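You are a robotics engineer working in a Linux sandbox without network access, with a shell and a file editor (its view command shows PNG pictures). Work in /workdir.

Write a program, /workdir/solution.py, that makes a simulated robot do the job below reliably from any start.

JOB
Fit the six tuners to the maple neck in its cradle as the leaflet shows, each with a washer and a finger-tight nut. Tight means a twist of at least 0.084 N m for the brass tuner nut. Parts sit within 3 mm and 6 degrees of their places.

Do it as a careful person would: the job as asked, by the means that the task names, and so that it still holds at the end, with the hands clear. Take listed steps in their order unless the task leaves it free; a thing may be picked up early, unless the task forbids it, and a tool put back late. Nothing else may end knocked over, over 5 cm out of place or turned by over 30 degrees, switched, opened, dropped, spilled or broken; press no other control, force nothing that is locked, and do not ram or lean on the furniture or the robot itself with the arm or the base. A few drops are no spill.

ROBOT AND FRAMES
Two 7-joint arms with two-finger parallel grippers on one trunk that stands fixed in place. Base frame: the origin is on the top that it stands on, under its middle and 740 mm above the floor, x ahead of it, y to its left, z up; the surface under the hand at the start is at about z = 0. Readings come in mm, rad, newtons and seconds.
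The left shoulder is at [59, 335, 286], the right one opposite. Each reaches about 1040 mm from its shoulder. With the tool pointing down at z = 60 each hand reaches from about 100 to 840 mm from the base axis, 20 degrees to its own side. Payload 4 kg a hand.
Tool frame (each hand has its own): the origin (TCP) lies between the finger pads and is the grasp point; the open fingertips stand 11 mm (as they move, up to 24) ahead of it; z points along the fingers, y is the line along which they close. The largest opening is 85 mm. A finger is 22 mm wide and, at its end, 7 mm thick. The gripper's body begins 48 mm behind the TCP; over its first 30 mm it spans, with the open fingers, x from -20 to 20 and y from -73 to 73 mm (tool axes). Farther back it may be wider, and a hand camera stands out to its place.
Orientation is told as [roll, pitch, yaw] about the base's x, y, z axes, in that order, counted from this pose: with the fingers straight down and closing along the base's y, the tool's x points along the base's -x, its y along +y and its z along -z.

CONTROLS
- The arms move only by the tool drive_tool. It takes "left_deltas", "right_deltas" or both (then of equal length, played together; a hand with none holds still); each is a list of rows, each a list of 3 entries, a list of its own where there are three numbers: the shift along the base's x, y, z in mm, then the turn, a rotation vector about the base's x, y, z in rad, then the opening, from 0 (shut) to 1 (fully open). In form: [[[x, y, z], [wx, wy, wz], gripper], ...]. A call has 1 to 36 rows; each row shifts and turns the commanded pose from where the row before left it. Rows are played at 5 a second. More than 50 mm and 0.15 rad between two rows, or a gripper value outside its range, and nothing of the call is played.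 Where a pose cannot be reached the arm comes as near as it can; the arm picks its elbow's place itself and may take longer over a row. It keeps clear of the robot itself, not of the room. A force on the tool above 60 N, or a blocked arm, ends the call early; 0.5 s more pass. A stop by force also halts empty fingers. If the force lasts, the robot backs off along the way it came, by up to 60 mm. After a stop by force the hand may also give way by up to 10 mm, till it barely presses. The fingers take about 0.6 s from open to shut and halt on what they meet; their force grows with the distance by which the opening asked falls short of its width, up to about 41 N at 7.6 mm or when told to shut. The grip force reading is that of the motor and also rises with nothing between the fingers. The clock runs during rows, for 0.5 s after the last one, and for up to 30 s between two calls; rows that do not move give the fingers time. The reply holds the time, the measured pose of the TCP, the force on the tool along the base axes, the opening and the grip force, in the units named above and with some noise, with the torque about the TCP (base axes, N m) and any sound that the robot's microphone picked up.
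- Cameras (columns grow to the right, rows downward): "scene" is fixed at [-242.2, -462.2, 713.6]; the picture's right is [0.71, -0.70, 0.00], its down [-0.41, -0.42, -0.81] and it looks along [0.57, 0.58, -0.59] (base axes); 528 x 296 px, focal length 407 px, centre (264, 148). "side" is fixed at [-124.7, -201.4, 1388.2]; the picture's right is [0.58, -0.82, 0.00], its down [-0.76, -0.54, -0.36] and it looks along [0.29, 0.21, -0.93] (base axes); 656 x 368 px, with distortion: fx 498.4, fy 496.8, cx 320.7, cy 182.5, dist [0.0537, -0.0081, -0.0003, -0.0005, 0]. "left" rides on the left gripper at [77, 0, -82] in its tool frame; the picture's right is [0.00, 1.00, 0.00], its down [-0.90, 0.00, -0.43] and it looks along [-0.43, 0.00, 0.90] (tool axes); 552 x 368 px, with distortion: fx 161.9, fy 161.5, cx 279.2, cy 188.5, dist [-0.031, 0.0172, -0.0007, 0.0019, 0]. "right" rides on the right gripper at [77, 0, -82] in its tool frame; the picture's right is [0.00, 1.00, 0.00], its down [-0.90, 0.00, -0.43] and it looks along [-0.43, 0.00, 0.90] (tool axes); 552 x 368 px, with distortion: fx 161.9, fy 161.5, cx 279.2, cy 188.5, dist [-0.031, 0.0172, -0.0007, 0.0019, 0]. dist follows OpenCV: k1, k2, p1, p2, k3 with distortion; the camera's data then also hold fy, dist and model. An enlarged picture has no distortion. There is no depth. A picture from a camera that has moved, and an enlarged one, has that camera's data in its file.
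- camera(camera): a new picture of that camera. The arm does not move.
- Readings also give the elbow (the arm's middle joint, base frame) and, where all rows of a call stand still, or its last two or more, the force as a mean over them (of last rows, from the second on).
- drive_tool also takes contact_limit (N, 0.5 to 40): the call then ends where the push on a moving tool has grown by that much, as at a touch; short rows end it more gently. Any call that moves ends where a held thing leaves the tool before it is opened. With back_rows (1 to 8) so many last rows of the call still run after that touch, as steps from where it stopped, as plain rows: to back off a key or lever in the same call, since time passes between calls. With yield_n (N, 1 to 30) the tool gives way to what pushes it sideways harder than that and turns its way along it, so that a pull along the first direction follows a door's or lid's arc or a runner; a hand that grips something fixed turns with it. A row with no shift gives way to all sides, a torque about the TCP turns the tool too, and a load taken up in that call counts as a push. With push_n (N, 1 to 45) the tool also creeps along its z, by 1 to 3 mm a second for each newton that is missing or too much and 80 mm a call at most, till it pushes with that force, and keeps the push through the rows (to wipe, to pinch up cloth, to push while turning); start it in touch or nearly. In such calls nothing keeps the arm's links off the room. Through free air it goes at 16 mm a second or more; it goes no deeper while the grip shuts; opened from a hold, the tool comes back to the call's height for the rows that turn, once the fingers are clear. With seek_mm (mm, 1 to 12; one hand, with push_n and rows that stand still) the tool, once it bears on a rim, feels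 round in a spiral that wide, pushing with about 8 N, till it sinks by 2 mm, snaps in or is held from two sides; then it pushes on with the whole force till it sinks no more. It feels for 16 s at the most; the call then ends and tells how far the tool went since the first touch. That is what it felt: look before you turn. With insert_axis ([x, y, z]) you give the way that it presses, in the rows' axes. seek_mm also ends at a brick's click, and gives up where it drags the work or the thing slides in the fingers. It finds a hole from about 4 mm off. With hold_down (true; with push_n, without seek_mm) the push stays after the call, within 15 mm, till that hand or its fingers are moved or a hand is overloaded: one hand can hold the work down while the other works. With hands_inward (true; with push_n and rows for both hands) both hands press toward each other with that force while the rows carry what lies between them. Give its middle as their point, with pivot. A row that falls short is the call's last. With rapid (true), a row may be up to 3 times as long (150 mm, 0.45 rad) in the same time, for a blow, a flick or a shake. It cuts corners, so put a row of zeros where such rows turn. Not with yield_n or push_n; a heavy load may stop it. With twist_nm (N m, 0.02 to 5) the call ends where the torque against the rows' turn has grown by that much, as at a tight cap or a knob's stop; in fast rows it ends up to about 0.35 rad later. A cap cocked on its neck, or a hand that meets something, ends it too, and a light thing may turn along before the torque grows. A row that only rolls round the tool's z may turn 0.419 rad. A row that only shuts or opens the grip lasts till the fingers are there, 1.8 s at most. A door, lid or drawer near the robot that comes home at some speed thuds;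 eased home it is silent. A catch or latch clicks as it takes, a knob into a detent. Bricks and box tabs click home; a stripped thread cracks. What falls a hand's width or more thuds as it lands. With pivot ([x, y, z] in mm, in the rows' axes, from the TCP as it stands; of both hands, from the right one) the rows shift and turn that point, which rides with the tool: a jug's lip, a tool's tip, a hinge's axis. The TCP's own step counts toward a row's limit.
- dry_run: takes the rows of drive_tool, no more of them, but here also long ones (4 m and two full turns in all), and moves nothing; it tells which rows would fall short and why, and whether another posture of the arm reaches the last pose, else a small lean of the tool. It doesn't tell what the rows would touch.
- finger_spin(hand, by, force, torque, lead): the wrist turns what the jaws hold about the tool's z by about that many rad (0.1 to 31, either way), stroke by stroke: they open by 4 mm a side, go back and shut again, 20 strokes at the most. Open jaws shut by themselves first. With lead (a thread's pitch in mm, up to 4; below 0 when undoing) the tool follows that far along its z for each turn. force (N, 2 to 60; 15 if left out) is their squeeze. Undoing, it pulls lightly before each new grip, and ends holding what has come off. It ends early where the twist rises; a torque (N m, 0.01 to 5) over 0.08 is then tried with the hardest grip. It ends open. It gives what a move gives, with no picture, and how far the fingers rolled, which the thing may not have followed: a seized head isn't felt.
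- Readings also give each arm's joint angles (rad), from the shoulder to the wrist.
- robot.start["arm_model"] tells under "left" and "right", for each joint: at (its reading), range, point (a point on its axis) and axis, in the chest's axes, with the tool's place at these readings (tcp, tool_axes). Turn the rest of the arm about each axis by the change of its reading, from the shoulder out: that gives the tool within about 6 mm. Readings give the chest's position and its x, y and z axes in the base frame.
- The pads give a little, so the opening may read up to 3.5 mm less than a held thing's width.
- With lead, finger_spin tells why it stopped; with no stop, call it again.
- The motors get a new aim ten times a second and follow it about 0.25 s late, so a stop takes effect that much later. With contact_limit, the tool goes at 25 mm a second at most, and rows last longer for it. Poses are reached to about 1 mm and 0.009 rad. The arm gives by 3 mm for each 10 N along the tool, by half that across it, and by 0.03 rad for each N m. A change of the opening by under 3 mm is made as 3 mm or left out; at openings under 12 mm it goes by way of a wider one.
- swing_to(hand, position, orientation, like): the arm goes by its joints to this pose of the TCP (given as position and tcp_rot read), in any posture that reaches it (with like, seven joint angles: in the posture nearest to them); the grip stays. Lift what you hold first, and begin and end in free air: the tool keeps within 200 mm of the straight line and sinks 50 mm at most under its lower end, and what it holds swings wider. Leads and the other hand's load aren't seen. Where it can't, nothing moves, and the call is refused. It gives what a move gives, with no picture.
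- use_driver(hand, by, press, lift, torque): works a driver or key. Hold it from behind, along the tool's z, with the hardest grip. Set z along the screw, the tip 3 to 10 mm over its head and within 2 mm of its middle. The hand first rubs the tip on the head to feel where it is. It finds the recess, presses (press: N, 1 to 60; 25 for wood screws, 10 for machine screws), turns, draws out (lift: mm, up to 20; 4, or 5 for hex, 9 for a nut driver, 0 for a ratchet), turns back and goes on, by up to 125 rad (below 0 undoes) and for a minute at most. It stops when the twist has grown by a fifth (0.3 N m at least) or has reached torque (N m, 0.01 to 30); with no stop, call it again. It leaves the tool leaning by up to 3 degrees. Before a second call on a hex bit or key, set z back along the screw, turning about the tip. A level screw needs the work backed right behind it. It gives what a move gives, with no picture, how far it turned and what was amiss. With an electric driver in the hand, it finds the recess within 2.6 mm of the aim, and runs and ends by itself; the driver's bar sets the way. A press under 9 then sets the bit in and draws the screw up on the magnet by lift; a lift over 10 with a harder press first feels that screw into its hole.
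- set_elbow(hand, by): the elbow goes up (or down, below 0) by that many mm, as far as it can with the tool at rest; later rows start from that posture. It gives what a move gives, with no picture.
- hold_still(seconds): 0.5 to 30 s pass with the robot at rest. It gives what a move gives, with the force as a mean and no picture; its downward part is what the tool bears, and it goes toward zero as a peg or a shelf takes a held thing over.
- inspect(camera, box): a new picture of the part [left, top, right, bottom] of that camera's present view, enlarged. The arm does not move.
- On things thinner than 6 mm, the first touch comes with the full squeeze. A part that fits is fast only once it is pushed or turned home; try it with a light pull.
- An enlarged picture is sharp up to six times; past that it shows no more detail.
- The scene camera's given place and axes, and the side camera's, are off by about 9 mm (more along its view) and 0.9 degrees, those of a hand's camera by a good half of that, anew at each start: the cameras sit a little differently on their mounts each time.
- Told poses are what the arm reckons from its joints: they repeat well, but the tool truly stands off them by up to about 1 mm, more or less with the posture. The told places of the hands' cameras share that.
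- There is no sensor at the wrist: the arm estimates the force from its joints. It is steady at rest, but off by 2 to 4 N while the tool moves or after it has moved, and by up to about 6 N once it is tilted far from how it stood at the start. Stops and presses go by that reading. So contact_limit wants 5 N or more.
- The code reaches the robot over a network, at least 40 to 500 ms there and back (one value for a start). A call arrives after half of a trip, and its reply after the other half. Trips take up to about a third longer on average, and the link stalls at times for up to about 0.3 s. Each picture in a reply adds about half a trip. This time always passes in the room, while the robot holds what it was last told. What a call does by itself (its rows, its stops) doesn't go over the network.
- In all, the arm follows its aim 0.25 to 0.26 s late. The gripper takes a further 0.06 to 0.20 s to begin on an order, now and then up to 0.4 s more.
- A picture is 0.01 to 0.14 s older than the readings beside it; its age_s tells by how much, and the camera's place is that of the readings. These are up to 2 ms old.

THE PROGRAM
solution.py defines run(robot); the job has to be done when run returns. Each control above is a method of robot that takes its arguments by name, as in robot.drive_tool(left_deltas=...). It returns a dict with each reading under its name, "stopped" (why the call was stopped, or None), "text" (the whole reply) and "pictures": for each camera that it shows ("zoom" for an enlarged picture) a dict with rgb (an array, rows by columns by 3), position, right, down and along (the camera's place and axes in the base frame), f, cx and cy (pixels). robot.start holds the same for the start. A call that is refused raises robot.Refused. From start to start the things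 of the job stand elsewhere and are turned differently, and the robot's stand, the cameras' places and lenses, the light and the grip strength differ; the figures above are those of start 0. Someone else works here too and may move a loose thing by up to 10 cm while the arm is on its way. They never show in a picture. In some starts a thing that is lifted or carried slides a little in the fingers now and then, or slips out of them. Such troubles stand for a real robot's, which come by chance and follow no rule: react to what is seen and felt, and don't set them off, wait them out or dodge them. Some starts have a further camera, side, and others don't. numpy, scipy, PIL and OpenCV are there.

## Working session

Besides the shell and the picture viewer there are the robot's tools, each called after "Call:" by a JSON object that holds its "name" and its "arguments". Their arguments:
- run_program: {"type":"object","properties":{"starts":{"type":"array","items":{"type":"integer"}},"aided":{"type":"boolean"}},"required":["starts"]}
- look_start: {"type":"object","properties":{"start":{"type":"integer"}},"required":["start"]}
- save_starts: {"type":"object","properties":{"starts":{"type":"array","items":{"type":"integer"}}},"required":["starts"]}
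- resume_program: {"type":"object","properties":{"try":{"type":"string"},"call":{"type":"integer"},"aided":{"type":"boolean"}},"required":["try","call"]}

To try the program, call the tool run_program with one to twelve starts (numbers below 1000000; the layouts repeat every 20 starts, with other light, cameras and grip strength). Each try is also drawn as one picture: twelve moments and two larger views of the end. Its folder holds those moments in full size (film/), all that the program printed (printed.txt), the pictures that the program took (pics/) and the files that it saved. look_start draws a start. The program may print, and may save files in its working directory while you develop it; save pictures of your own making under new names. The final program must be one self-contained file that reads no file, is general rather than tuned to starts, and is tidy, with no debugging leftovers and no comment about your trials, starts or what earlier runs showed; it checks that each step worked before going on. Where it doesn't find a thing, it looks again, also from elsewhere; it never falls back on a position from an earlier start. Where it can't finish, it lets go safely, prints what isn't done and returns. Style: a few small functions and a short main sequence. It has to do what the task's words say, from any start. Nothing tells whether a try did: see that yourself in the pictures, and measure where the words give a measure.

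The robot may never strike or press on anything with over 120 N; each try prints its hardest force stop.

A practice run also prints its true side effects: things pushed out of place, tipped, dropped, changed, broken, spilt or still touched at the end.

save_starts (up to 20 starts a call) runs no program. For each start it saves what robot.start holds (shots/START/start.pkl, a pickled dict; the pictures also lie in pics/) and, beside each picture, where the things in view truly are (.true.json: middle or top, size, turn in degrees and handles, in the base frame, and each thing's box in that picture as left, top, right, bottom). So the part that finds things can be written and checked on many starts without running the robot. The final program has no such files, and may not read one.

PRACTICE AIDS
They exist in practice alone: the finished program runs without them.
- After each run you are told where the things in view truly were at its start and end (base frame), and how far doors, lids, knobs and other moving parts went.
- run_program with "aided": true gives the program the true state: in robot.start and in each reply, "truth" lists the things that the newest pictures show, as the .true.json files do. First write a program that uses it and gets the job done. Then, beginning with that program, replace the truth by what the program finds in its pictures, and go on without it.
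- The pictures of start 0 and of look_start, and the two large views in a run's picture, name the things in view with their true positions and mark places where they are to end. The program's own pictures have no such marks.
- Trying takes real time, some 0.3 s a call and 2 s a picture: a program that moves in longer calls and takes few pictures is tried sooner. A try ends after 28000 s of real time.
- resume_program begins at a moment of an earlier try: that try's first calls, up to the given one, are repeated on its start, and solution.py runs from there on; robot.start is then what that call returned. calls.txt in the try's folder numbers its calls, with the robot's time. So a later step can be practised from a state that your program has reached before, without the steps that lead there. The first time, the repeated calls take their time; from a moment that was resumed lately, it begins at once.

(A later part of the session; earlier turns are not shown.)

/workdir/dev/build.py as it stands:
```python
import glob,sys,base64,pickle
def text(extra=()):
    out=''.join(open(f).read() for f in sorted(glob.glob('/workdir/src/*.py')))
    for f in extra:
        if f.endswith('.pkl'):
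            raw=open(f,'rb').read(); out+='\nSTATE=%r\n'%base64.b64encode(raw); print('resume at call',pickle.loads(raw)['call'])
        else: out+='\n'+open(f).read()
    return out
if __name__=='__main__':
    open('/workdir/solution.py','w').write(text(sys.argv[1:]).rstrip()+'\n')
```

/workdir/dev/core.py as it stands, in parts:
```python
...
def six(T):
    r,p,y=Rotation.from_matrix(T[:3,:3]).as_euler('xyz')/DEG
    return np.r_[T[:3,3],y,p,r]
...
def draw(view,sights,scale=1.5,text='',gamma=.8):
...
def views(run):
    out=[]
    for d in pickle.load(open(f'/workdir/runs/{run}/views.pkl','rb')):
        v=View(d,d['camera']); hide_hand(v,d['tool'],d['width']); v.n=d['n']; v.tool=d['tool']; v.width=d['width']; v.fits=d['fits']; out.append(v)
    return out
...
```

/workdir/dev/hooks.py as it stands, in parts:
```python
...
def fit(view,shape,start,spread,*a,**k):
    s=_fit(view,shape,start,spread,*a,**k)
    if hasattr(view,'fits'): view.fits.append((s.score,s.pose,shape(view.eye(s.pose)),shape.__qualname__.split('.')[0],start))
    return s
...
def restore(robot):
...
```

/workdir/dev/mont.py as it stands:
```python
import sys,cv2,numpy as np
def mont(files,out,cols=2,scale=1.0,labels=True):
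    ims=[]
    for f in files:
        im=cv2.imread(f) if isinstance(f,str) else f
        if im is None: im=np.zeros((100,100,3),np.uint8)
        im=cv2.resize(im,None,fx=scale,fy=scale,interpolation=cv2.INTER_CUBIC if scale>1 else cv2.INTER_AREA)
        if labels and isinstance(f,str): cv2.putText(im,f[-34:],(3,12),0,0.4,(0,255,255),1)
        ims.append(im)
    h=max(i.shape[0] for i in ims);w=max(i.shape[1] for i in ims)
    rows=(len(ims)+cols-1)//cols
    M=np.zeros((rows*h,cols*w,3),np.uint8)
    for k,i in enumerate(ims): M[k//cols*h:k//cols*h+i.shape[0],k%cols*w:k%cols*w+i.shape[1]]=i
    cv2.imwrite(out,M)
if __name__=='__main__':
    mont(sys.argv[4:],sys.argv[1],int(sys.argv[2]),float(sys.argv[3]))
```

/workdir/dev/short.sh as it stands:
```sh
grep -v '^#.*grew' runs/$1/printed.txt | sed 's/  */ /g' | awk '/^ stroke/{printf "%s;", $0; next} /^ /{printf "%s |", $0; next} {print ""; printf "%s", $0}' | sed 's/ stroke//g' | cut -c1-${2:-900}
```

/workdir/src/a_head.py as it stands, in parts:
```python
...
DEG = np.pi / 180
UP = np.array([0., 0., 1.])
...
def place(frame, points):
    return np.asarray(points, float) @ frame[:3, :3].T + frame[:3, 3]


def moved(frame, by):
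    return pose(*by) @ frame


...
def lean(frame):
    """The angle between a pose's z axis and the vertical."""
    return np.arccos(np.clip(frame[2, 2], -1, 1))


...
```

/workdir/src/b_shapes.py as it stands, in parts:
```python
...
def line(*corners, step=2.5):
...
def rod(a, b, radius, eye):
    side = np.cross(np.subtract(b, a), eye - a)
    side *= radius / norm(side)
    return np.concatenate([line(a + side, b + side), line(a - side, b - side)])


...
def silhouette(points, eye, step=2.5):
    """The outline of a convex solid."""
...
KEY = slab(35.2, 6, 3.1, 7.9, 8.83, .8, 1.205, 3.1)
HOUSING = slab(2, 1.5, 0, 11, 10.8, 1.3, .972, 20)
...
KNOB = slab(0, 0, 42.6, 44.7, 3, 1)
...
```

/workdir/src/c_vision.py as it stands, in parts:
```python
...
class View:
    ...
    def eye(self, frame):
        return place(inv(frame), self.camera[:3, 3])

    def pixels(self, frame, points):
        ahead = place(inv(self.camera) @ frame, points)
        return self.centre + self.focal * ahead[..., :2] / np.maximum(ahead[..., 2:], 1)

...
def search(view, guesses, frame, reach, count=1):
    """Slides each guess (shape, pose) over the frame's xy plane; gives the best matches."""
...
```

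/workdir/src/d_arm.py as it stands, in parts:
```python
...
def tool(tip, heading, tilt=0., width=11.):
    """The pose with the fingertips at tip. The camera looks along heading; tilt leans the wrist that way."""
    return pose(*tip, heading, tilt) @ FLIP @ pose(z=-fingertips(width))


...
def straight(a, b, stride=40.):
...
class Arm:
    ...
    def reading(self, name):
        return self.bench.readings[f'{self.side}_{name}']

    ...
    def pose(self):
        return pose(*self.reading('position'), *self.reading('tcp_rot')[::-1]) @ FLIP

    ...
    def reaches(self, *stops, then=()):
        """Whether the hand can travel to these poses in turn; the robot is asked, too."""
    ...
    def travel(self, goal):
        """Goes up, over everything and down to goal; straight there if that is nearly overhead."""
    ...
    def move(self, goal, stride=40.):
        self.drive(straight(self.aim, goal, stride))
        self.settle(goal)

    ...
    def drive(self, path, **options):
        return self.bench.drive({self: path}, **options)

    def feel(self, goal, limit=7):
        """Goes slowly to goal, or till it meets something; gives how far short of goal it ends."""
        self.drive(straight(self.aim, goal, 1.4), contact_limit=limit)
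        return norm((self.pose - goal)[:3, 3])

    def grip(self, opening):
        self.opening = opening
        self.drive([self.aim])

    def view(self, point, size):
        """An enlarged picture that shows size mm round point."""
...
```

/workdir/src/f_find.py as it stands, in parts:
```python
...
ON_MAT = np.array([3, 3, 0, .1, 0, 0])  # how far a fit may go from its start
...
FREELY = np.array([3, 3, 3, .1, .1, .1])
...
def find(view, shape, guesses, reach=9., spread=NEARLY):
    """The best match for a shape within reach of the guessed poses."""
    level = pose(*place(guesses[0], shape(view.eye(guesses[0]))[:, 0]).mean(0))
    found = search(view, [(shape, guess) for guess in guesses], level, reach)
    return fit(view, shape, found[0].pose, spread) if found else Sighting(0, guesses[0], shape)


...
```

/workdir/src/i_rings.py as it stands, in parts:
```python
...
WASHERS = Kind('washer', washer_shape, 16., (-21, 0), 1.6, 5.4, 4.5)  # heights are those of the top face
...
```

View /workdir/view/a.png

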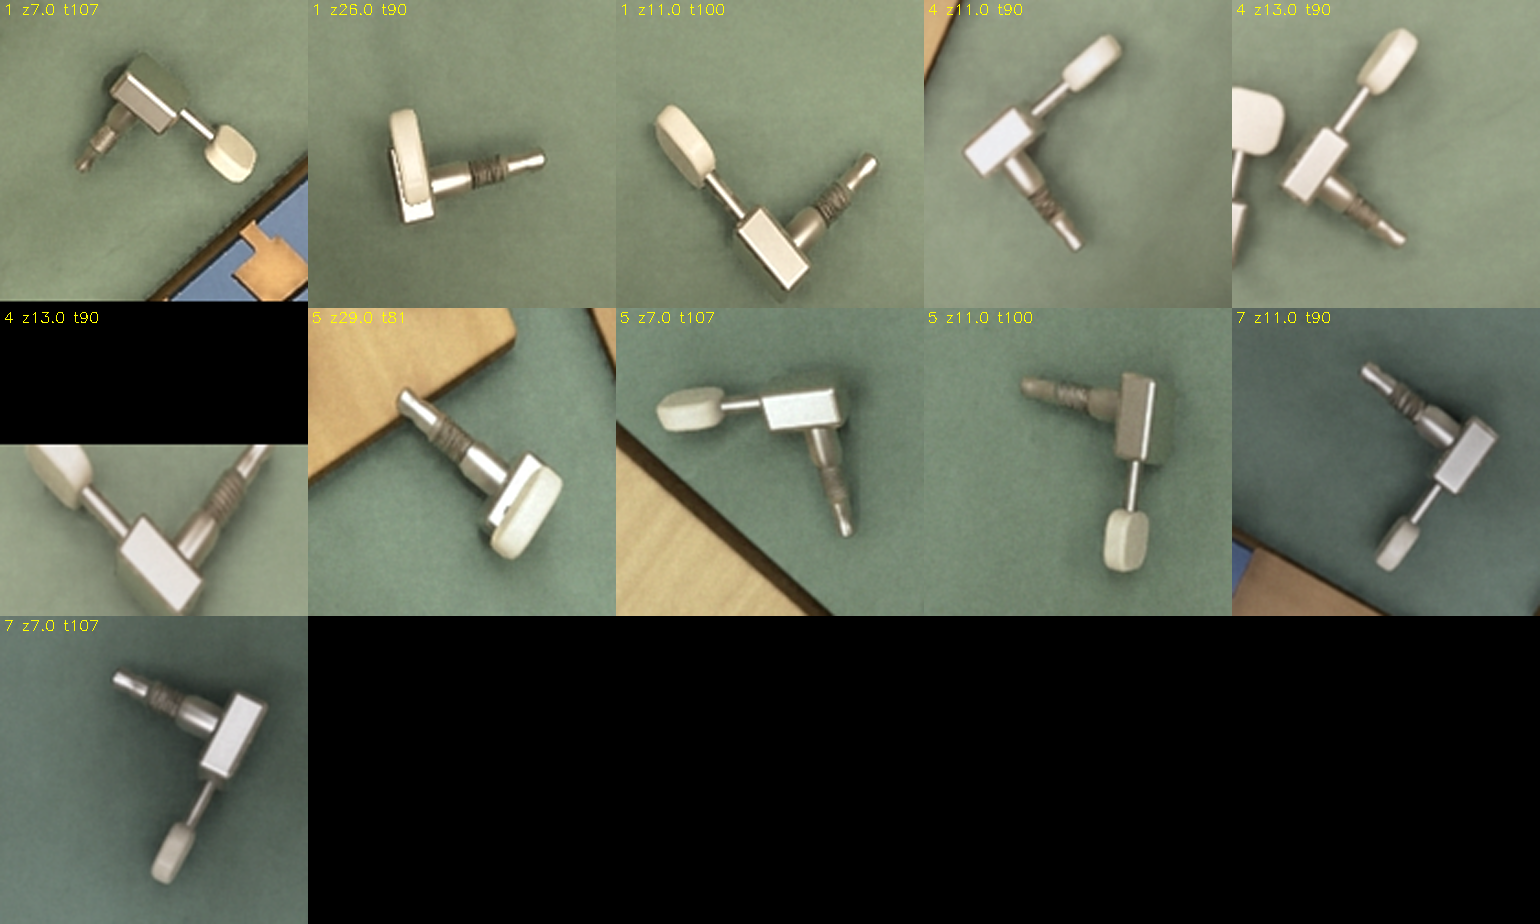

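```bash
cd /workdir; python3 - <<'E'
import pickle,glob,collections,re
c=collections.Counter(); ex={}
for f in sorted(glob.glob('runs/*/calls.pkl')):
    try: C=pickle.load(open(f,'rb'))
    except Exception as e: continue
    for n,k,r in C:
        s=r.get('stopped')
        if s:
            key=re.sub(r'[-\d.]+','#',s)[:160]; c[key]+=1; ex.setdefault(key,[]).append(f.split('/')[1])
for k,v in c.most_common(): print(v,k,sorted(set(ex[k]))[:6])
E
grep -n -i "left the tool" -r runs/*/printed.txt | cut -c1-330 | head; cat dev/e6.py | cut -c1-200; sh dev/short.sh 024_start2 400 | head -30
```

```text
60 stopped in row # (left hand): the force on the tool changed by as much as was asked; the commanded pose now lies on the row's line, as far along as the tool got ['008_start17', '009_start16', '010_start0', '010_start17', '011_start17', '012_start0']
17 stopped in row # (left hand): the torque grew by the amount asked; the commanded pose is now the measured one ['016_start3', '022_start2']
7 stopped in row # (left hand): the held thing left the tool; the commanded pose is now the measured one ['009_start16', '010_start17', '012_start0', '024_start2']
5 stopped in row # (left hand): it sank and bears again, or is held from two sides; the commanded pose is now the measured one ['010_start0', '010_start17']
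4 stopped in row # (right hand): the force on the tool changed by as much as was asked; the commanded pose now lies on the row's line, as far along as the tool go ['009_start0', '010_start0', '011_start17', '017_start3']
2 the grip shut on nothing ['015_start3']
2 stopped in row # (right hand): the torque grew by the amount asked; the commanded pose is now the measured one ['018_start3']
1 stopped in row # (right hand): it sank and bears again, or is held from two sides; the commanded pose is now the measured one ['010_start0']
runs/009_start16/printed.txt:10:#67 drive_tool {'left_deltas': 23} t 130.1 ('l', [48.6, 585.4, 111.3], [0.002, 0.003, -1.002], 'F', [-0.9, 1.3, 1.3], 'T', [-0.28, -0.18, -0.02], 'w', 0.0, 27.6) STOP stopped in row 6 (left hand): the held thing left the tool; the commanded pose is now the measured one ['stopped in row 6 (left han
runs/010_start17/printed.txt:44:#139 drive_tool {'left_deltas': 3, 'right_deltas': 3} t 261.8 ('l', [417.2, 505.8, 82.7], [0.002, 0.0, -1.569], 'F', [-0.2, -1.5, -1.4], 'T', [0.26, -0.01, -0.11], 'w', 0.0, 21.6) ('r', [417.3, 87.2, 82.9], [-0.005, -0.005, 1.58], 'F', [-0.1, 0.4, -2.1], 'T', [0.01, -0.2, -0.04], 'w', 53.3, 26.6) 
runs/012_start0/printed.txt:14:#82 drive_tool {'left_deltas': 36} t 166.8 ('l', [170.4, 428.2, 112.2], [-0.01, 0.576, -0.52], 'F', [-2.0, 1.0, 1.4], 'T', [-0.34, -0.35, 0.12], 'w', 0.0, 32.9) ['stopped in row 5 (left hand): the held thing left the tool']
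runs/024_start2/printed.txt:5:#34 drive_tool {'left_deltas': 5} t 344.0 ('l', [298.9, 639.8, 34.6], [0.004, 0.001, -3.141], 'F', [0.0, -1.6, 0.9], 'T', [0.21, 0.06, -0.13], 'w', 0.0, 27.2) ['stopped in row 4 (left hand): the held thing left the tool']
runs/024_start2/printed.txt:6:0 0 see 0.76 z 0.0 0.0 (0.0, 24.2, 9.1, np.float64(1.6)) lifted 0.0 stopped in row 4 (left hand): the held thing left the tool; the commanded pose is now the measured one 0.18 [ 5.47 -0.11 -0.08 -0.06 -0.28 -1.32]
runs/024_start2/printed.txt:8:#55 drive_tool {'left_deltas': 5} t 367.3 ('l', [299.6, 640.4, 34.9], [-0.002, 0.002, 3.142], 'F', [0.1, -0.9, 0.4], 'T', [0.17, -0.02, -0.26], 'w', 0.0, 27.0) ['stopped in row 3 (left hand): the held thing left the tool']
runs/024_start2/printed.txt:9:5 0 see 0.74 z 0.2 0.2 (0.0, 23.9, 4.8, np.float64(1.6)) lifted 0.0 stopped in row 3 (left hand): the held thing left the tool; the commanded pose is now the measured one 0.11 [ 4.96  1.79  0.67 -0.02 -1.3   1.53]
runs/024_start2/printed.txt:10:#65 drive_tool {'left_deltas': 5} t 377.7 ('l', [298.2, 640.4, 27.8], [0.0, 0.0, 3.142], 'F', [1.2, -0.6, -0.1], 'T', [0.1, 0.19, -0.1], 'w', 12.9, 0.1) ['stopped in row 3 (left hand): the held thing left the tool']
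runs/024_start2/printed.txt:11:12 13 see 0.78 z 0.0 -0.1 (10.8, 2.7, 11.4, np.float64(1.7)) lifted 12.9 stopped in row 3 (left hand): the held thing left the tool; the commanded pose is now the measured one 0.79 [ 1.74 -0.01 -2.03  0.43 -0.99 -0.2 ]
runs/024_start2/printed.txt:12:#75 drive_tool {'left_deltas': 5} t 388.6 ('l', [297.6, 640.3, 35.2], [-0.005, 0.004, 3.142], 'F', [-0.4, -0.3, 0.1], 'T', [0.14, -0.2, -0.07], 'w', 0.0, 27.1) ['stopped in row 4 (left hand): the held thing left the tool']
def main(robot):
    global VERBOSE
    b=restore(robot); arm=b.left
    for a in b.arms: a.park()
    kind=WASHERS; ring=pegs(b,kind)[5]; grip=tool((0,0,-4.5),np.pi,-4*DEG,16)
    held=take_ring(arm,kind,ring,grip)
    spot=pose(300,640,1.6)
    arm.travel(moved(spot@inv(held),UP*4)); arm.grip(24); arm.move(moved(arm.aim,UP*22))
    save(b,'flat')
    for push,opening in((0,13),(0,0),(5,13),(5,0),(12,13),(12,0)):
        g=tool((0,0,-1.6),np.pi,0,16)
        arm.opening=24; arm.travel(moved(spot@g,UP*22))
        s=find(arm.view(spot[:3,3],70),kind.shape,[spot],12,ON_MAT); spot=pose(*s.pose[:2,3],1.6)
        arm.move(moved(spot@g,UP*5)); short=arm.feel(moved(spot@g,UP*-4),5)
        z0=arm.pose[2,3]-24
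        if push:
            arm.drive([arm.aim]*3,push_n=push); z1=arm.pose[2,3]-24; arm.opening=opening; arm.drive([arm.aim]*4,push_n=push)
        else:
            arm.drive([moved(arm.aim,UP*-1.5)]); z1=arm.pose[2,3]-24; arm.grip(opening)
        w=arm.width,arm.reading('finger_force'),arm.reading('force')[2],round(arm.pose[2,3]-24,1)
        arm.aim=arm.pose
        r=arm.drive(straight(arm.aim,moved(arm.aim,UP*20),5))
        s2=find(arm.view(place(spot,(0,0,15)),70),kind.shape,[arm.pose@inv(g)],6,FREELY)
        print(push,opening,'see %.2f z %.1f %.1f'%(s.score,z0,z1),w,'lifted',arm.width,r,'%.2f'%s2.score,six(inv(arm.pose@inv(g))@s2.pose))
        if arm.width>14.5:
            arm.move(moved(spot@g,UP*2)); 
        arm.grip(24); arm.move(moved(arm.aim,UP*20))
 pick 0.74 [-0.28 -0.57 0. -0.52] | width 16.1 [-0.55 -0.03 0.13] |
saved flat call 173
0 13 see 0.75 z 0.2 0.2 (12.9, 0.6, 10.0, np.float64(1.8)) lifted 12.9 None 0.12 [-3.18 -1.46 0.48 -0.32 -2.44 1.48]
#34 drive_tool {'left_deltas': 5} t 344.0 ('l', [298.9, 639.8, 34.6], [0.004, 0.001, -3.141], 'F', [0.0, -1.6, 0.9], 'T', [0.21, 0.06, -0.13], 'w', 0.0, 27.2) ['stopped in row 4 (left hand): the held thing left the tool']
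0 0 see 0.76 z 0.0 0.0 (0.0, 24.2, 9.1, np.float64(1.6)) lifted 0.0 stopped in row 4 (left hand): the held thing left the tool; the commanded pose is now the measured one 0.18 [ 5.47 -0.11 -0.08 -0.06 -0.28 -1.32]
5 13 see 0.75 z 0.2 0.1 (10.8, 0.5, 4.1, np.float64(2.0)) lifted 13.6 None 0.09 [-2.67 -1.06 0.18 -0.32 -0.48 0.7 ]
#55 drive_tool {'left_deltas': 5} t 367.3 ('l', [299.6, 640.4, 34.9], [-0.002, 0.002, 3.142], 'F', [0.1, -0.9, 0.4], 'T', [0.17, -0.02, -0.26], 'w', 0.0, 27.0) ['stopped in row 3 (left hand): the held thing left the tool']
5 0 see 0.74 z 0.2 0.2 (0.0, 23.9, 4.8, np.float64(1.6)) lifted 0.0 stopped in row 3 (left hand): the held thing left the tool; the commanded pose is now the measured one 0.11 [ 4.96 1.79 0.67 -0.02 -1.3 1.53]
#65 drive_tool {'left_deltas': 5} t 377.7 ('l', [298.2, 640.4, 27.8], [0.0, 0.0, 3.142], 'F', [1.2, -0.6, -0.1], 'T', [0.1, 0.19, -0.1], 'w', 12.9, 0.1) ['stopped in row 3 (left hand): the held thing left the tool']
12 13 see 0.78 z 0.0 -0.1 (10.8, 2.7, 11.4, np.float64(1.7)) lifted 12.9 stopped in row 3 (left hand): the held thing left the tool; the commanded pose is now the measured one 0.79 [ 1.74 -0.01 -2.03 0.43 -0.99 -0.2 ]
#75 drive_tool {'left_deltas': 5} t 388.6 ('l', [297.6, 640.3, 35.2], [-0.005, 0.004, 3.142], 'F', [-0.4, -0.3, 0.1], 'T', [0.14, -0.2, -0.07], 'w', 0.0, 27.1) ['stopped in row 4 (left hand): the held thing left the tool']
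12 0 see 0.74 z 0.1 0.1 (0.0, 23.6, 11.8, np.float64(1.6)) lifted 0.0 stopped in row 4 (left hand): the held thing left the tool; the commanded pose is now the measured one 0.21 [ 5.28 -0.25 -1.11 -0.58 2.42 0.36]
real 36 calls 78
```

```bash
cd /workdir/dev; cat > t13.py <<'E'
from core import *
def lying_shape(side):
    def shape(eye):
        e=eye*[1,side,1]
        body=np.concatenate([silhouette(KEY, e), silhouette(HOUSING, e, 4), rod((15, 6, 5.6), (26, 6, 5.6), 2.25, e)])*[1,side,1]
        return np.concatenate([body]+[rod((0,0,a),(0,0,b),r,eye) for a,b,r in ((12,21,4.6),(22,32,4),(33,44,2.9))])
    return shape
LY={s:lying_shape(s) for s in(1,-1)}
OUTER=np.concatenate([KEY,HOUSING,KNOB])
def rest(side,pitch,roll):
    R=pose(pitch=pitch*DEG,roll=roll*DEG); pts=place(R,OUTER*[1,side,1])
    m=place(R,(10,0,15))
    return pose(-m[0],-m[1],-pts[:,2].min())@R
RESTS=[(LY[s],rest(s,p,r)) for s in(1,-1) for p,r in((0,97),(0,-97),(-90,0))]
if __name__=='__main__':
  ims=[]
  for s,n0 in((1,114),(4,103),(5,78),(7,132)):
    run=f'025_start{s}'
    C=pickle.load(open(f'/workdir/runs/{run}/calls.pkl','rb')); seen={}
    for n,k,r in C[n0:]:
        for t in r.get('truth') or []:
            if 'side tuner' in t['name'] and t['tilt']>5: seen[tuple(t['centre'])]=t
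    V=[v for v in views(run) if v.n>n0]
    for c,t in seen.items():
        v=min(V,key=lambda v:norm(v.pixels(np.eye(4),c)-[276,150])); u=v.pixels(np.eye(4),c).astype(int)
        if not (0<u[0]<v.image.shape[1] and 0<u[1]<v.image.shape[0]): continue
        t0=time.time()
        level=pose(c[0]+5,c[1]-7,10)
        g=[(sh,pose(c[0]+5,c[1]-7,0,a*DEG)@R) for sh,R in RESTS for a in range(0,360,8)]
        m=search(v,g,level,95,4)
        f=[fit(v,x.shape,x.pose,np.array([3,3,3,.15,.15,.15]),2) for x in m]
        b=max(f,key=score_of)
        print(s,t['name'][:4],c[2],t['tilt'],'|',' '.join('%.2f/%.2f'%(x.score,y.score) for x,y in zip(m,f)),'treb' if b.shape is LY[1] else 'bass',six(b.pose)[2:],'lean %.0f'%(lean(b.pose)/DEG),'%.1fs'%(time.time()-t0))
        im=np.pad(draw(v,[b],2.2),((200,200),(200,200),(0,0))); u=(u*2.2).astype(int)
        ims.append(im[u[1]+50:u[1]+350,u[0]+50:u[0]+350])
  mont(ims,'/workdir/view/a.png',5,1)
E
python3 t13.py | cut -c1-180
```

```text
1 bass 7.0 107 | 0.45/0.41 0.42/0.40 0.37/0.31 0.36/0.45 treb [  17.87  -86.84    0.18 -107.99] lean 108 0.4s
1 bass 26.0 90 | 0.42/0.49 0.35/0.27 0.30/0.29 0.29/0.20 bass [  6.87  77.6  -89.68  54.8 ] lean 90 0.4s
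1 treb 11.0 100 | 0.50/0.47 0.36/0.10 0.36/0.10 0.36/0.09 bass [ 14.42  38.21  -7.63 106.22] lean 106 0.4s
4 bass 11.0 90 | 0.49/0.54 0.48/0.30 0.45/0.36 0.39/0.28 bass [ 13.58  64.87  -4.05 100.09] lean 100 0.4s
4 treb 13.0 90 | 0.51/0.44 0.40/0.26 0.35/0.32 0.34/0.21 treb [  6.93 137.02   1.82  95.69] lean 96 0.4s
4 treb 13.0 90 | 0.39/0.26 0.33/0.20 0.31/0.34 0.27/0.23 bass [ 16.23 -98.97   7.01 112.73] lean 113 0.4s
5 bass 29.0 81 | 0.48/0.41 0.44/0.28 0.44/0.25 0.43/0.23 bass [   8.52 -122.92  -89.22 -122.83] lean 90 0.4s
5 treb 7.0 107 | 0.48/0.47 0.39/0.26 0.35/0.29 0.35/0.28 treb [ 16.16  51.7   -8.39 -98.1 ] lean 98 0.4s
5 treb 11.0 100 | 0.46/0.56 0.37/0.28 0.31/0.32 0.28/0.31 treb [  9.99  93.16  -0.65 105.22] lean 105 0.4s
7 bass 11.0 90 | 0.57/0.62 0.56/0.42 0.54/0.39 0.48/0.38 bass [ 17.21 174.87  -4.43 100.75] lean 101 0.4s
7 bass 7.0 107 | 0.55/0.51 0.40/0.14 0.34/0.17 0.34/0.20 bass [  16.63 -116.09    1.02   96.31] lean 96 0.4s
```

View /workdir/view/a.png

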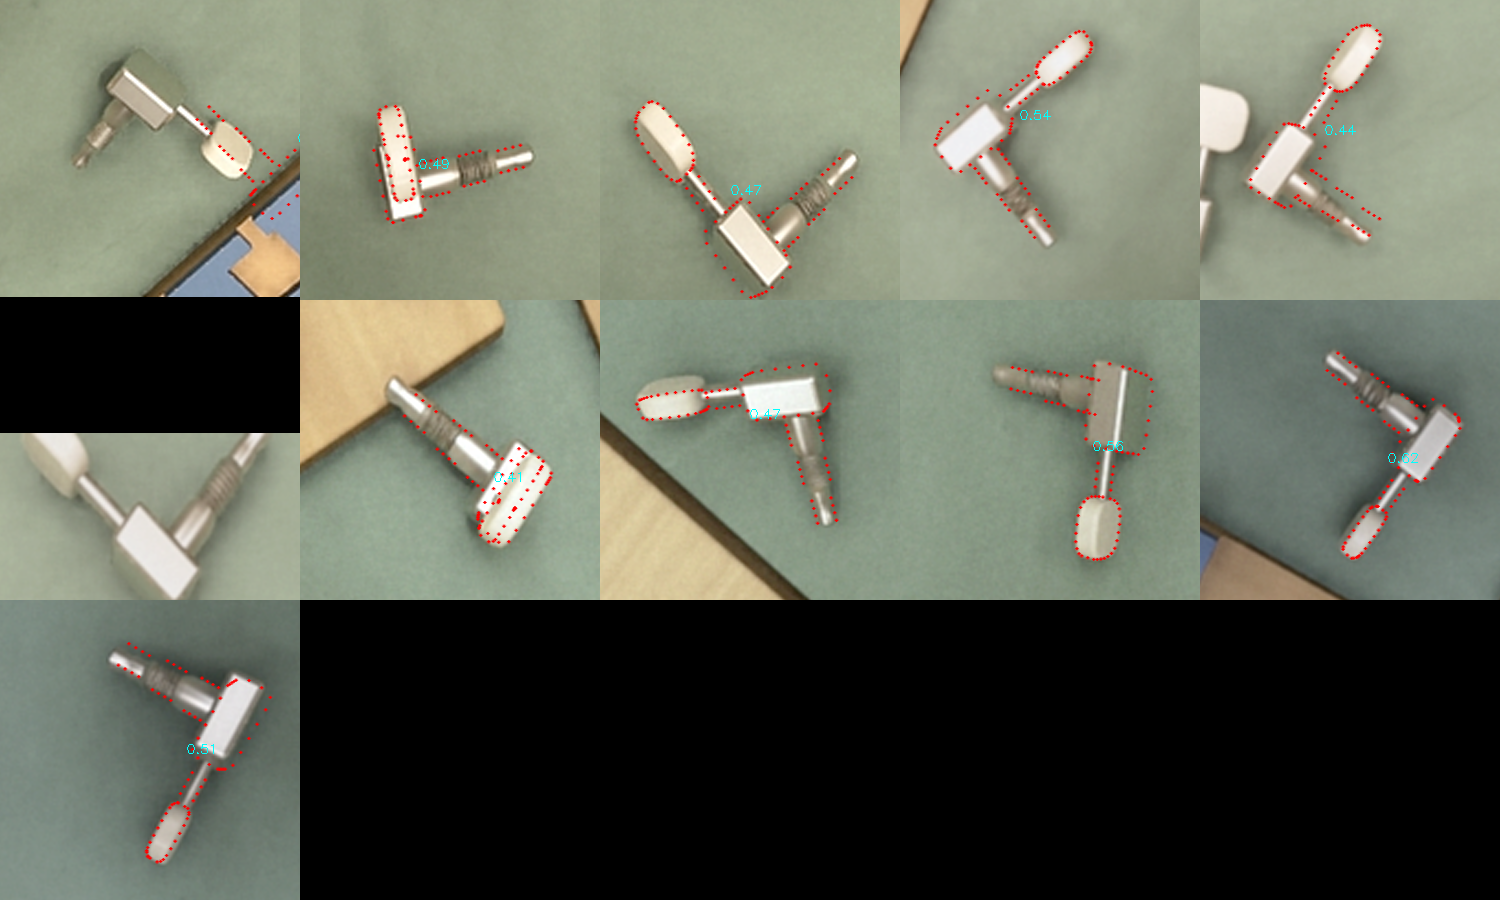

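```bash
cd /workdir/dev; cat > t14.py <<'E'
from t13 import *
def samples():
  out=[]
  for s,n0 in((1,114),(4,103),(5,78),(7,132)):
    run=f'025_start{s}'
    C=pickle.load(open(f'/workdir/runs/{run}/calls.pkl','rb')); seen={}
    for n,k,r in C[n0:]:
        for t in r.get('truth') or []:
            if 'side tuner' in t['name'] and t['tilt']>5: seen[tuple(t['centre'])]=t
    V=[v for v in views(run) if v.n>n0]
    for c,t in seen.items():
        v=min(V,key=lambda v:norm(v.pixels(np.eye(4),c)-[276,150])); u=v.pixels(np.eye(4),c).astype(int)
        if 60<u[0]<v.image.shape[1]-60 and 60<u[1]<v.image.shape[0]-60: out.append((s,v,np.array(c),t))
  return out
if __name__=='__main__':
  ims=[]
  for i,(s,v,c,t) in enumerate(samples()):
    print(i,s,t['name'][:4],c,t['yaw'],t['tilt'],t.get('size'),v.image.shape,v.focal/norm(v.camera[:3,3]-c))
    if i in(3,4,8,1):
        ticks=np.arange(-40,40,.125)
        F=pose(c[0],c[1],14,t['yaw']*DEG)
        px=v.pixels(F,np.stack(np.meshgrid(ticks,-ticks,0.),-1)[:,:,0])
        im=cv2.remap(rgb(v)[...,::-1],px.astype('f4'),None,cv2.INTER_CUBIC)
        for k in range(0,640,40):
            im[k,::4]=0; im[::4,k]=0
        ims.append(im)
  mont(ims,'/workdir/view/a.png',2,1)
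E
python3 t14.py | cut -c1-180
```

```text
0 1 bass [288. 546.   7.] -101.0 107 [26.0, 53.0, 44.0] (372, 552, 3) 1.3138797030160914
1 1 bass [ 45. 725.  26.] 43.0 90 [26.0, 53.0, 44.0] (372, 552, 3) 1.468287215232099
2 1 treb [189. 894.  11.] -47.0 100 [26.0, 53.0, 44.0] (372, 552, 3) 1.3699367245445493
3 4 bass [300. 497.  11.] 68.0 90 [26.0, 53.0, 44.0] (372, 552, 3) 1.3870348328588942
4 4 treb [315. 905.  13.] 52.0 90 [26.0, 53.0, 44.0] (372, 552, 3) 1.3648220192845166
5 5 bass [347. 138.  29.] 25.0 81 [26.0, 53.0, 44.0] (372, 552, 3) 1.4799040276825683
6 5 treb [319. 656.   7.] -23.0 107 [26.0, 53.0, 44.0] (372, 552, 3) 1.2886351946489032
7 5 treb [397. 431.  11.] 4.0 100 [26.0, 53.0, 44.0] (372, 552, 3) 1.3566410439110046
8 7 bass [344. 155.  11.] 174.0 90 [26.0, 53.0, 44.0] (372, 552, 3) 1.3840816417108346
9 7 bass [472. 451.   7.] -42.0 107 [26.0, 53.0, 44.0] (372, 552, 3) 1.356657519551572
```

View /workdir/view/a.png

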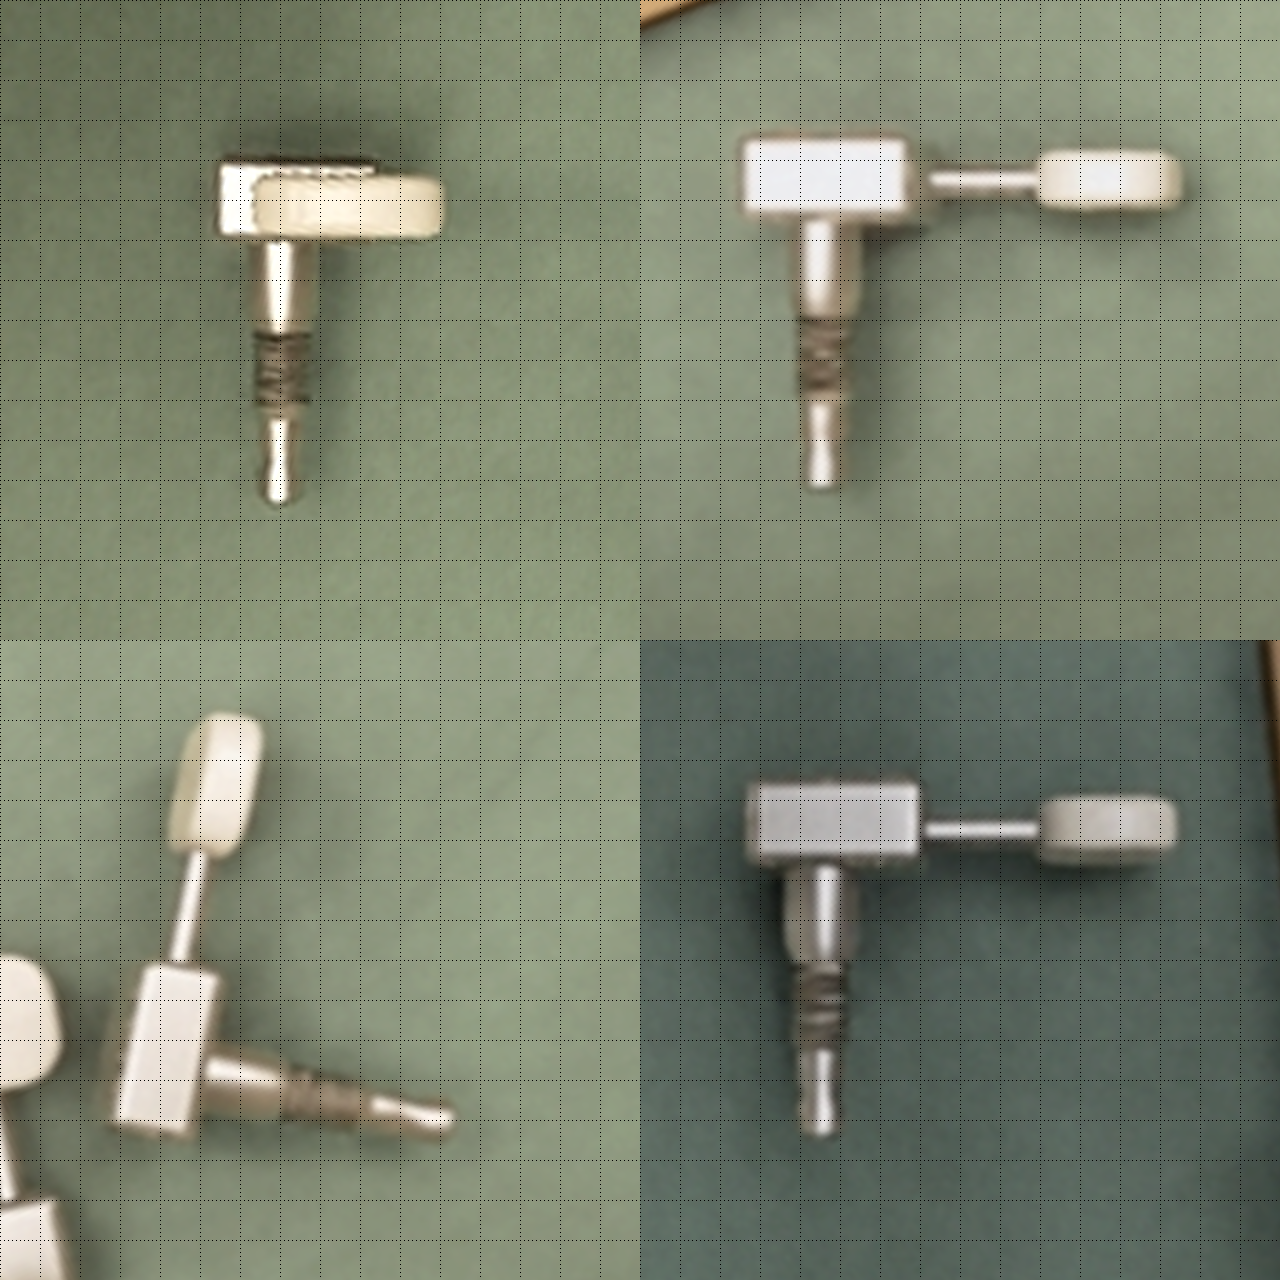

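```bash
cd /workdir/dev; cat > t15.py <<'E'
from t14 import *
def lying_shape(side,face):
    def shape(eye):
        eye=eye*[1,side,1]
        rods=[rod((0,0,a),(0,0,b),r,eye) for a,b,r in ((13,22,1.9),(23,33,3.7),(34,43,1.7))]
        if len(face): rods+=[rod((14,6,5.6),(26,6,5.6),1.3,eye),face]
        return np.concatenate([silhouette(KEY, eye,3)]+rods)*[1,side,1]
    return shape
def face(y): return line(*[(x,y,z) for x,z in ((-7.8,.8),(12,.8),(12,10.2),(-7.8,10.2),(-7.8,.8))])
def rest(side,pitch,roll,z):
    R=pose(pitch=pitch*DEG,roll=side*roll*DEG); m=place(R,(10,0,15))
    return pose(-m[0],-m[1],z)@R
OUTER=np.concatenate([KEY,HOUSING,KNOB])
RESTS=[]
for s in(1,-1):
  for p,r,f in((0,90,face(12)),(0,100,face(12)),(0,-90,face(-9)),(0,-107,face(-9)),(-90,0,[]),(-100,0,[])):
    best=None
    # settle about the post
    R=rest(s,p,r,0); 
    if r:
        ps=np.arange(-15,15.1,.5)
        def h(a):
            Q=R@pose(yaw=a*DEG); pts=place(Q,OUTER*[1,s,1]); return place(Q,(8,s*2,10))[2]-pts[:,2].min()
        a=min(ps,key=h); R=R@pose(yaw=a*DEG)
    else: a=0
    z=-place(R,OUTER*[1,s,1])[:,2].min()
    R=moved(R,UP*z)
    if __name__=='__main__': print(s,p,r,a,'z %.1f'%z,'centre',place(R,(17.5,s*3.5,22))[2].round(1))
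    RESTS.append((lying_shape(s,f),R))
if __name__=='__main__':
  ims=[]
  for i,(s,v,c,t) in enumerate(samples()):
        t0=time.time(); u=v.pixels(np.eye(4),c)
        level=pose(c[0]+5,c[1]-7,10)
        g=[(sh,pose(c[0]+5,c[1]-7,0,a*DEG)@R) for sh,R in RESTS for a in range(0,360,8)]
        m=search(v,g,level,95,4)
        f=[fit(v,x.shape,x.pose,np.array([3,3,3,.1,.1,.1]),2) for x in m]
        b=max(f,key=score_of)
        print(s,t['name'][:4],c[2],t['tilt'],'|',' '.join('%.2f/%.2f'%(x.score,y.score) for x,y in zip(m,f)),[k for k,x in enumerate(RESTS) if x[0] is b.shape],six(b.pose)[2:],'lean %.0f'%(lean(b.pose)/DEG),'%.1fs'%(time.time()-t0))
        im=np.pad(draw(v,[b],2.2),((200,200),(200,200),(0,0))); u=(u*2.2).astype(int)
        ims.append(im[u[1]+50:u[1]+350,u[0]+50:u[0]+350])
  mont(ims,'/workdir/view/a.png',5,1)
E
python3 t15.py | cut -c1-180
```

```text
1 0 90 0.0 z 9.0 centre 12.5
1 0 100 0.0 z 10.5 centre 10.2
1 0 -90 -6.5 z 12.8 centre 11.3
1 0 -107 -4.0 z 15.7 centre 7.1
1 -90 0 0 z 8.8 centre 26.3
1 -100 0 0 z 10.5 centre 24.0
-1 0 90 0.0 z 9.0 centre 12.5
-1 0 100 0.0 z 10.5 centre 10.2
-1 0 -90 6.5 z 12.8 centre 11.3
-1 0 -107 4.0 z 15.7 centre 7.1
-1 -90 0 0 z 8.8 centre 26.3
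-1 -100 0 0 z 10.5 centre 24.0
1 bass 7.0 107 | 0.66/0.51 0.63/0.58 0.61/0.50 0.61/0.50 [10] [  9.5  -12.69 -86.6  -76.8 ] lean 89 0.6s
1 bass 26.0 90 | 0.62/0.56 0.56/0.41 0.47/0.42 0.45/0.22 [10] [   8.97  -85.49  -83.17 -140.27] lean 95 0.6s
1 treb 11.0 100 | 0.65/0.65 0.45/0.33 0.45/0.28 0.44/0.31 [8] [12.53 39.74 -8.41 93.78] lean 94 0.6s
4 bass 11.0 90 | 0.65/0.49 0.64/0.36 0.61/0.68 0.57/0.34 [1] [10.83 66.17  0.41 99.79] lean 100 0.6s
4 treb 13.0 90 | 0.73/0.69 0.54/0.36 0.47/0.31 0.41/0.39 [8] [ 10.81 128.09  -6.99  87.76] lean 88 0.6s
5 bass 29.0 81 | 0.66/0.44 0.62/0.31 0.56/0.40 0.54/0.47 [10] [  8.45 -64.21 -88.56 -27.7 ] lean 89 0.6s
5 treb 7.0 107 | 0.62/0.64 0.57/0.39 0.56/0.44 0.56/0.45 [3] [  13.64   52.05   -6.99 -110.96] lean 111 0.6s
5 treb 11.0 100 | 0.56/0.51 0.46/0.39 0.42/0.43 0.32/0.27 [8] [12.67 89.81 -8.38 93.93] lean 94 0.6s
7 bass 11.0 90 | 0.72/0.63 0.64/0.44 0.62/0.47 0.60/0.42 [8] [ 13.57 175.07  -7.18  89.03] lean 89 0.6s
7 bass 7.0 107 | 0.68/0.75 0.47/0.52 0.41/0.20 0.39/0.22 [9] [  14.79 -117.83   -4.46  110.79] lean 111 0.6s
```

View /workdir/view/a.png

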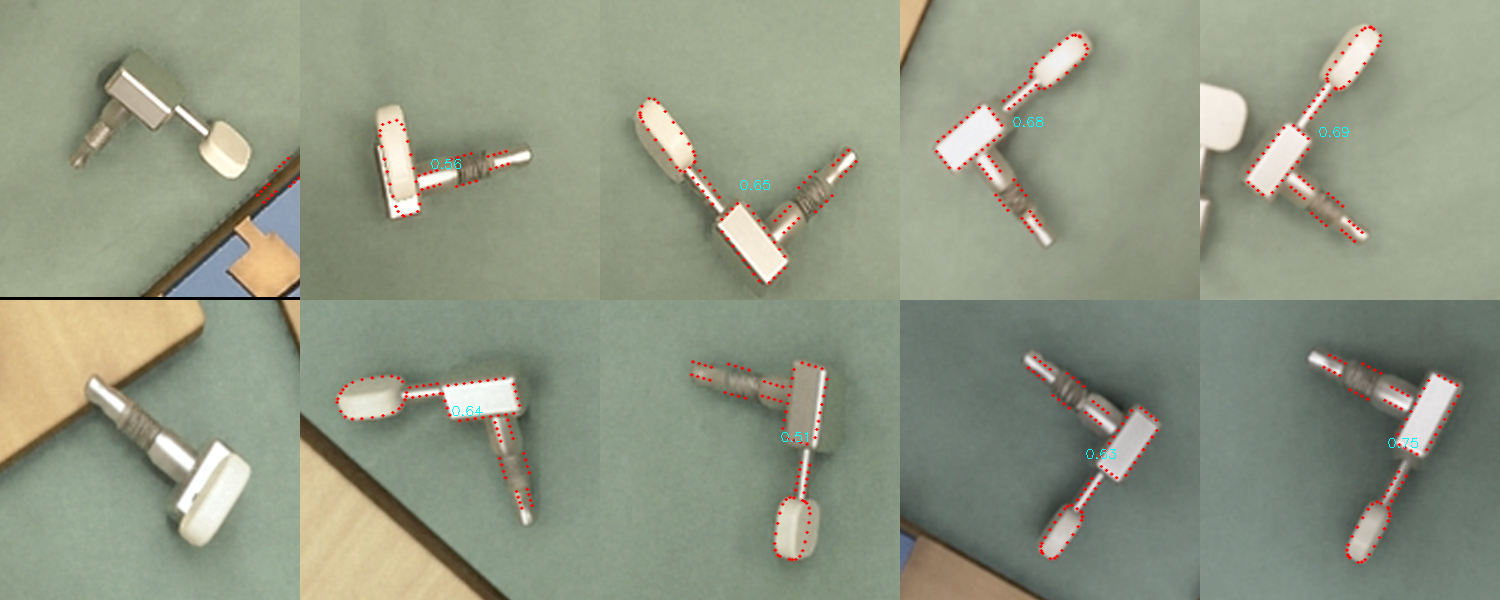

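```bash
cd /workdir; cat > dev/e8.py <<'E'
def main(robot):
    b=restore(robot); arm=b.left
    kind=WASHERS; spot=pose(300,640,1.6)
    for tilt,opening,off in((0,15.4,0),(0,14.8,0),(25,15.2,8),(25,0,8),(42,15.2,7),(42,0,7),(57,15.2,4),(57,0,4)):
        t=tilt*DEG
        for h in (np.pi,2.4,1.6,-2.4,-1.6,.8):
            g=pose(yaw=h)@tool((-off,0,-1.6+11*np.sin(t)),0,t,16)
            if arm.reaches(spot@g): break
        else: print('no',tilt); continue
        arm.opening=24; arm.travel(moved(spot@g,UP*22))
        s=find(arm.view(spot[:3,3],70),kind.shape,[spot],12,ON_MAT); spot=pose(*s.pose[:2,3],1.6)
        arm.move(moved(spot@g,UP*5)); arm.feel(moved(spot@g,UP*-8),5)
        z=lambda: round((arm.pose-spot@g)[2,3],1)
        z0=z(); f0=arm.reading('force')[2]
        arm.drive([moved(arm.aim,UP*-1.)]); z1=z(); arm.grip(opening)
        w=arm.width,arm.reading('finger_force'),f0,arm.reading('force')[2],z()
        arm.view(spot[:3,3],50)
        arm.aim=arm.pose; held=inv(arm.pose)@spot
        r=arm.drive(straight(arm.aim,moved(arm.aim,UP*20),5))
        v=arm.view(place(spot,(0,0,15)),70)
        s2=find(v,kind.shape,[arm.pose@held],6,FREELY); s3=find(v,kind.shape,[spot],8,ON_MAT)
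        print(tilt,opening,h,'see %.2f z %.1f %.1f'%(s.score,z0,z1),*w,'lifted',arm.width,bool(r),'held %.2f mat %.2f'%(s2.score,s3.score))
        if s2.score>s3.score: arm.move(moved(arm.aim,UP*-18))
        arm.grip(24); arm.move(moved(arm.aim,UP*20))
E
python3 dev/build.py dev/hooks.py runs/024_start2/state_flat.pkl dev/e8.py
```

```text
resume at call 173
```

Call:
{"name": "resume_program", "arguments": {"try": "024_start2", "call": 173, "aided": true}}

```text
start 2: the program ran to its end; ended at 432 s after 108 calls; force stops 0; side effects: none; picture: runs/026_start2/film.png
truly, at the start (base frame, mm): fretted maple neck middle [371.0, 273.0, 15.0], turned -91.0 degrees; bass side tuner middle [125.0, 690.0, 22.0], turned -101.0 degrees; tuner washer middle [249.0, 440.0, 21.0], turned -93.0 degrees; bass side tuner middle [282.0, 821.0, 22.0], turned -79.0 degrees; tuner washer middle [247.0, 400.0, 21.0], turned -93.0 degrees; bass side tuner middle [272.0, 513.0, 22.0], turned 125.0 degrees; tuner washer middle [245.0, 360.0, 21.0], turned -93.0 degrees; treble side tuner middle [-38.0, 663.0, 22.0], turned -58.0 degrees; tuner washer middle [242.0, 320.0, 21.0], turned -93.0 degrees; treble side tuner middle [242.0, 673.0, 22.0], turned 22.0 degrees; tuner washer middle [240.0, 280.0, 21.0], turned -93.0 degrees; treble side tuner middle [167.0, 822.0, 22.0], turned 161.0 degrees; tuner washer middle [238.0, 240.0, 21.0], turned -93.0 degrees; brass tuner nut middle [291.0, 438.0, 23.0], turned -93.0 degrees; brass tuner nut middle [289.0, 398.0, 23.0], turned -93.0 degrees; brass tuner nut middle [287.0, 358.0, 23.0], turned -93.0 degrees
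truly, at the end (base frame, mm): fretted maple neck middle [157.0, 318.0, 40.0], turned -90.0 degrees; bass side tuner middle [196.0, 585.0, 36.0], turned -89.0 degrees; bass side tuner middle [196.0, 501.0, 36.0], turned -90.0 degrees; tuner washer middle [247.0, 400.0, 21.0], turned -93.0 degrees; bass side tuner middle [196.0, 543.0, 36.0], turned -90.0 degrees; tuner washer middle [245.0, 360.0, 21.0], turned -93.0 degrees; treble side tuner middle [117.0, 543.0, 36.0], turned -91.0 degrees; tuner washer middle [242.0, 320.0, 21.0], turned -93.0 degrees; treble side tuner middle [117.0, 585.0, 36.0], turned -91.0 degrees; tuner washer middle [240.0, 280.0, 21.0], turned -93.0 degrees; treble side tuner middle [117.0, 501.0, 36.0], turned -90.0 degrees; tuner washer middle [238.0, 240.0, 21.0], turned -93.0 degrees; brass tuner nut middle [291.0, 437.0, 23.0], turned -93.0 degrees; brass tuner nut middle [284.0, 318.0, 23.0], turned -93.0 degrees; brass tuner nut middle [282.0, 278.0, 23.0], turned -93.0 degrees; brass tuner nut middle [280.0, 238.0, 23.0], turned -93.0 degrees
0 15.4 3.141592653589793 see 0.79 z 0.1 0.1 16.1 0.6 1.6 3.7 0.4 lifted 15.6 False held 0.09 mat 0.73
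0 14.8 3.141592653589793 see 0.75 z 0.3 0.3 15.2 0.1 1.9 5.7 1.0 lifted 14.7 False held 0.08 mat 0.72
25 15.2 3.141592653589793 see 0.57 z 0.0 0.0 14.7 0.0 2.8 4.8 0.3 lifted 14.7 False held 0.31 mat 0.56
#50 drive_tool {'left_deltas': 4} t 371.8 ('l', [297.5, 640.3, 38.1], [0.0, 0.438, -3.14], 'F', [1.2, -1.1, 0.8], 'T', [0.03, 0.09, 0.08], 'w', 0.0, 25.2) ['stopped in row 3 (left hand): the held thing left the tool']
25 0 3.141592653589793 see 0.60 z 0.1 0.1 0.0 23.9 3.2 7.8 0.9 lifted 0.0 True held 0.00 mat 0.02
42 15.2 3.141592653589793 see 0.87 z 0.2 0.2 14.0 0.2 3.2 6.9 0.4 lifted 14.0 False held 0.77 mat 0.85
42 0 3.141592653589793 see 0.84 z 0.2 0.1 0.0 27.6 3.9 6.0 0.1 lifted 0.0 False held 0.01 mat 0.00
57 15.2 2.4 see 0.81 z 0.7 0.7 14.0 0.2 3.3 5.6 0.9 lifted 14.0 False held 0.50 mat 0.86
57 0 2.4 see 0.87 z 0.3 0.3 0.0 26.3 4.9 6.7 0.2 lifted 0.0 False held 0.00 mat 0.00
real 41 calls 108
```

```bash
cd /workdir/dev; python3 - <<'E'
from core import *
V=views('026_start2')
mont([draw(v,[],.55,'#%d'%v.n) for v in V[6:]],'/workdir/view/a.png',3,1)
E
```

```text
(no output)
```

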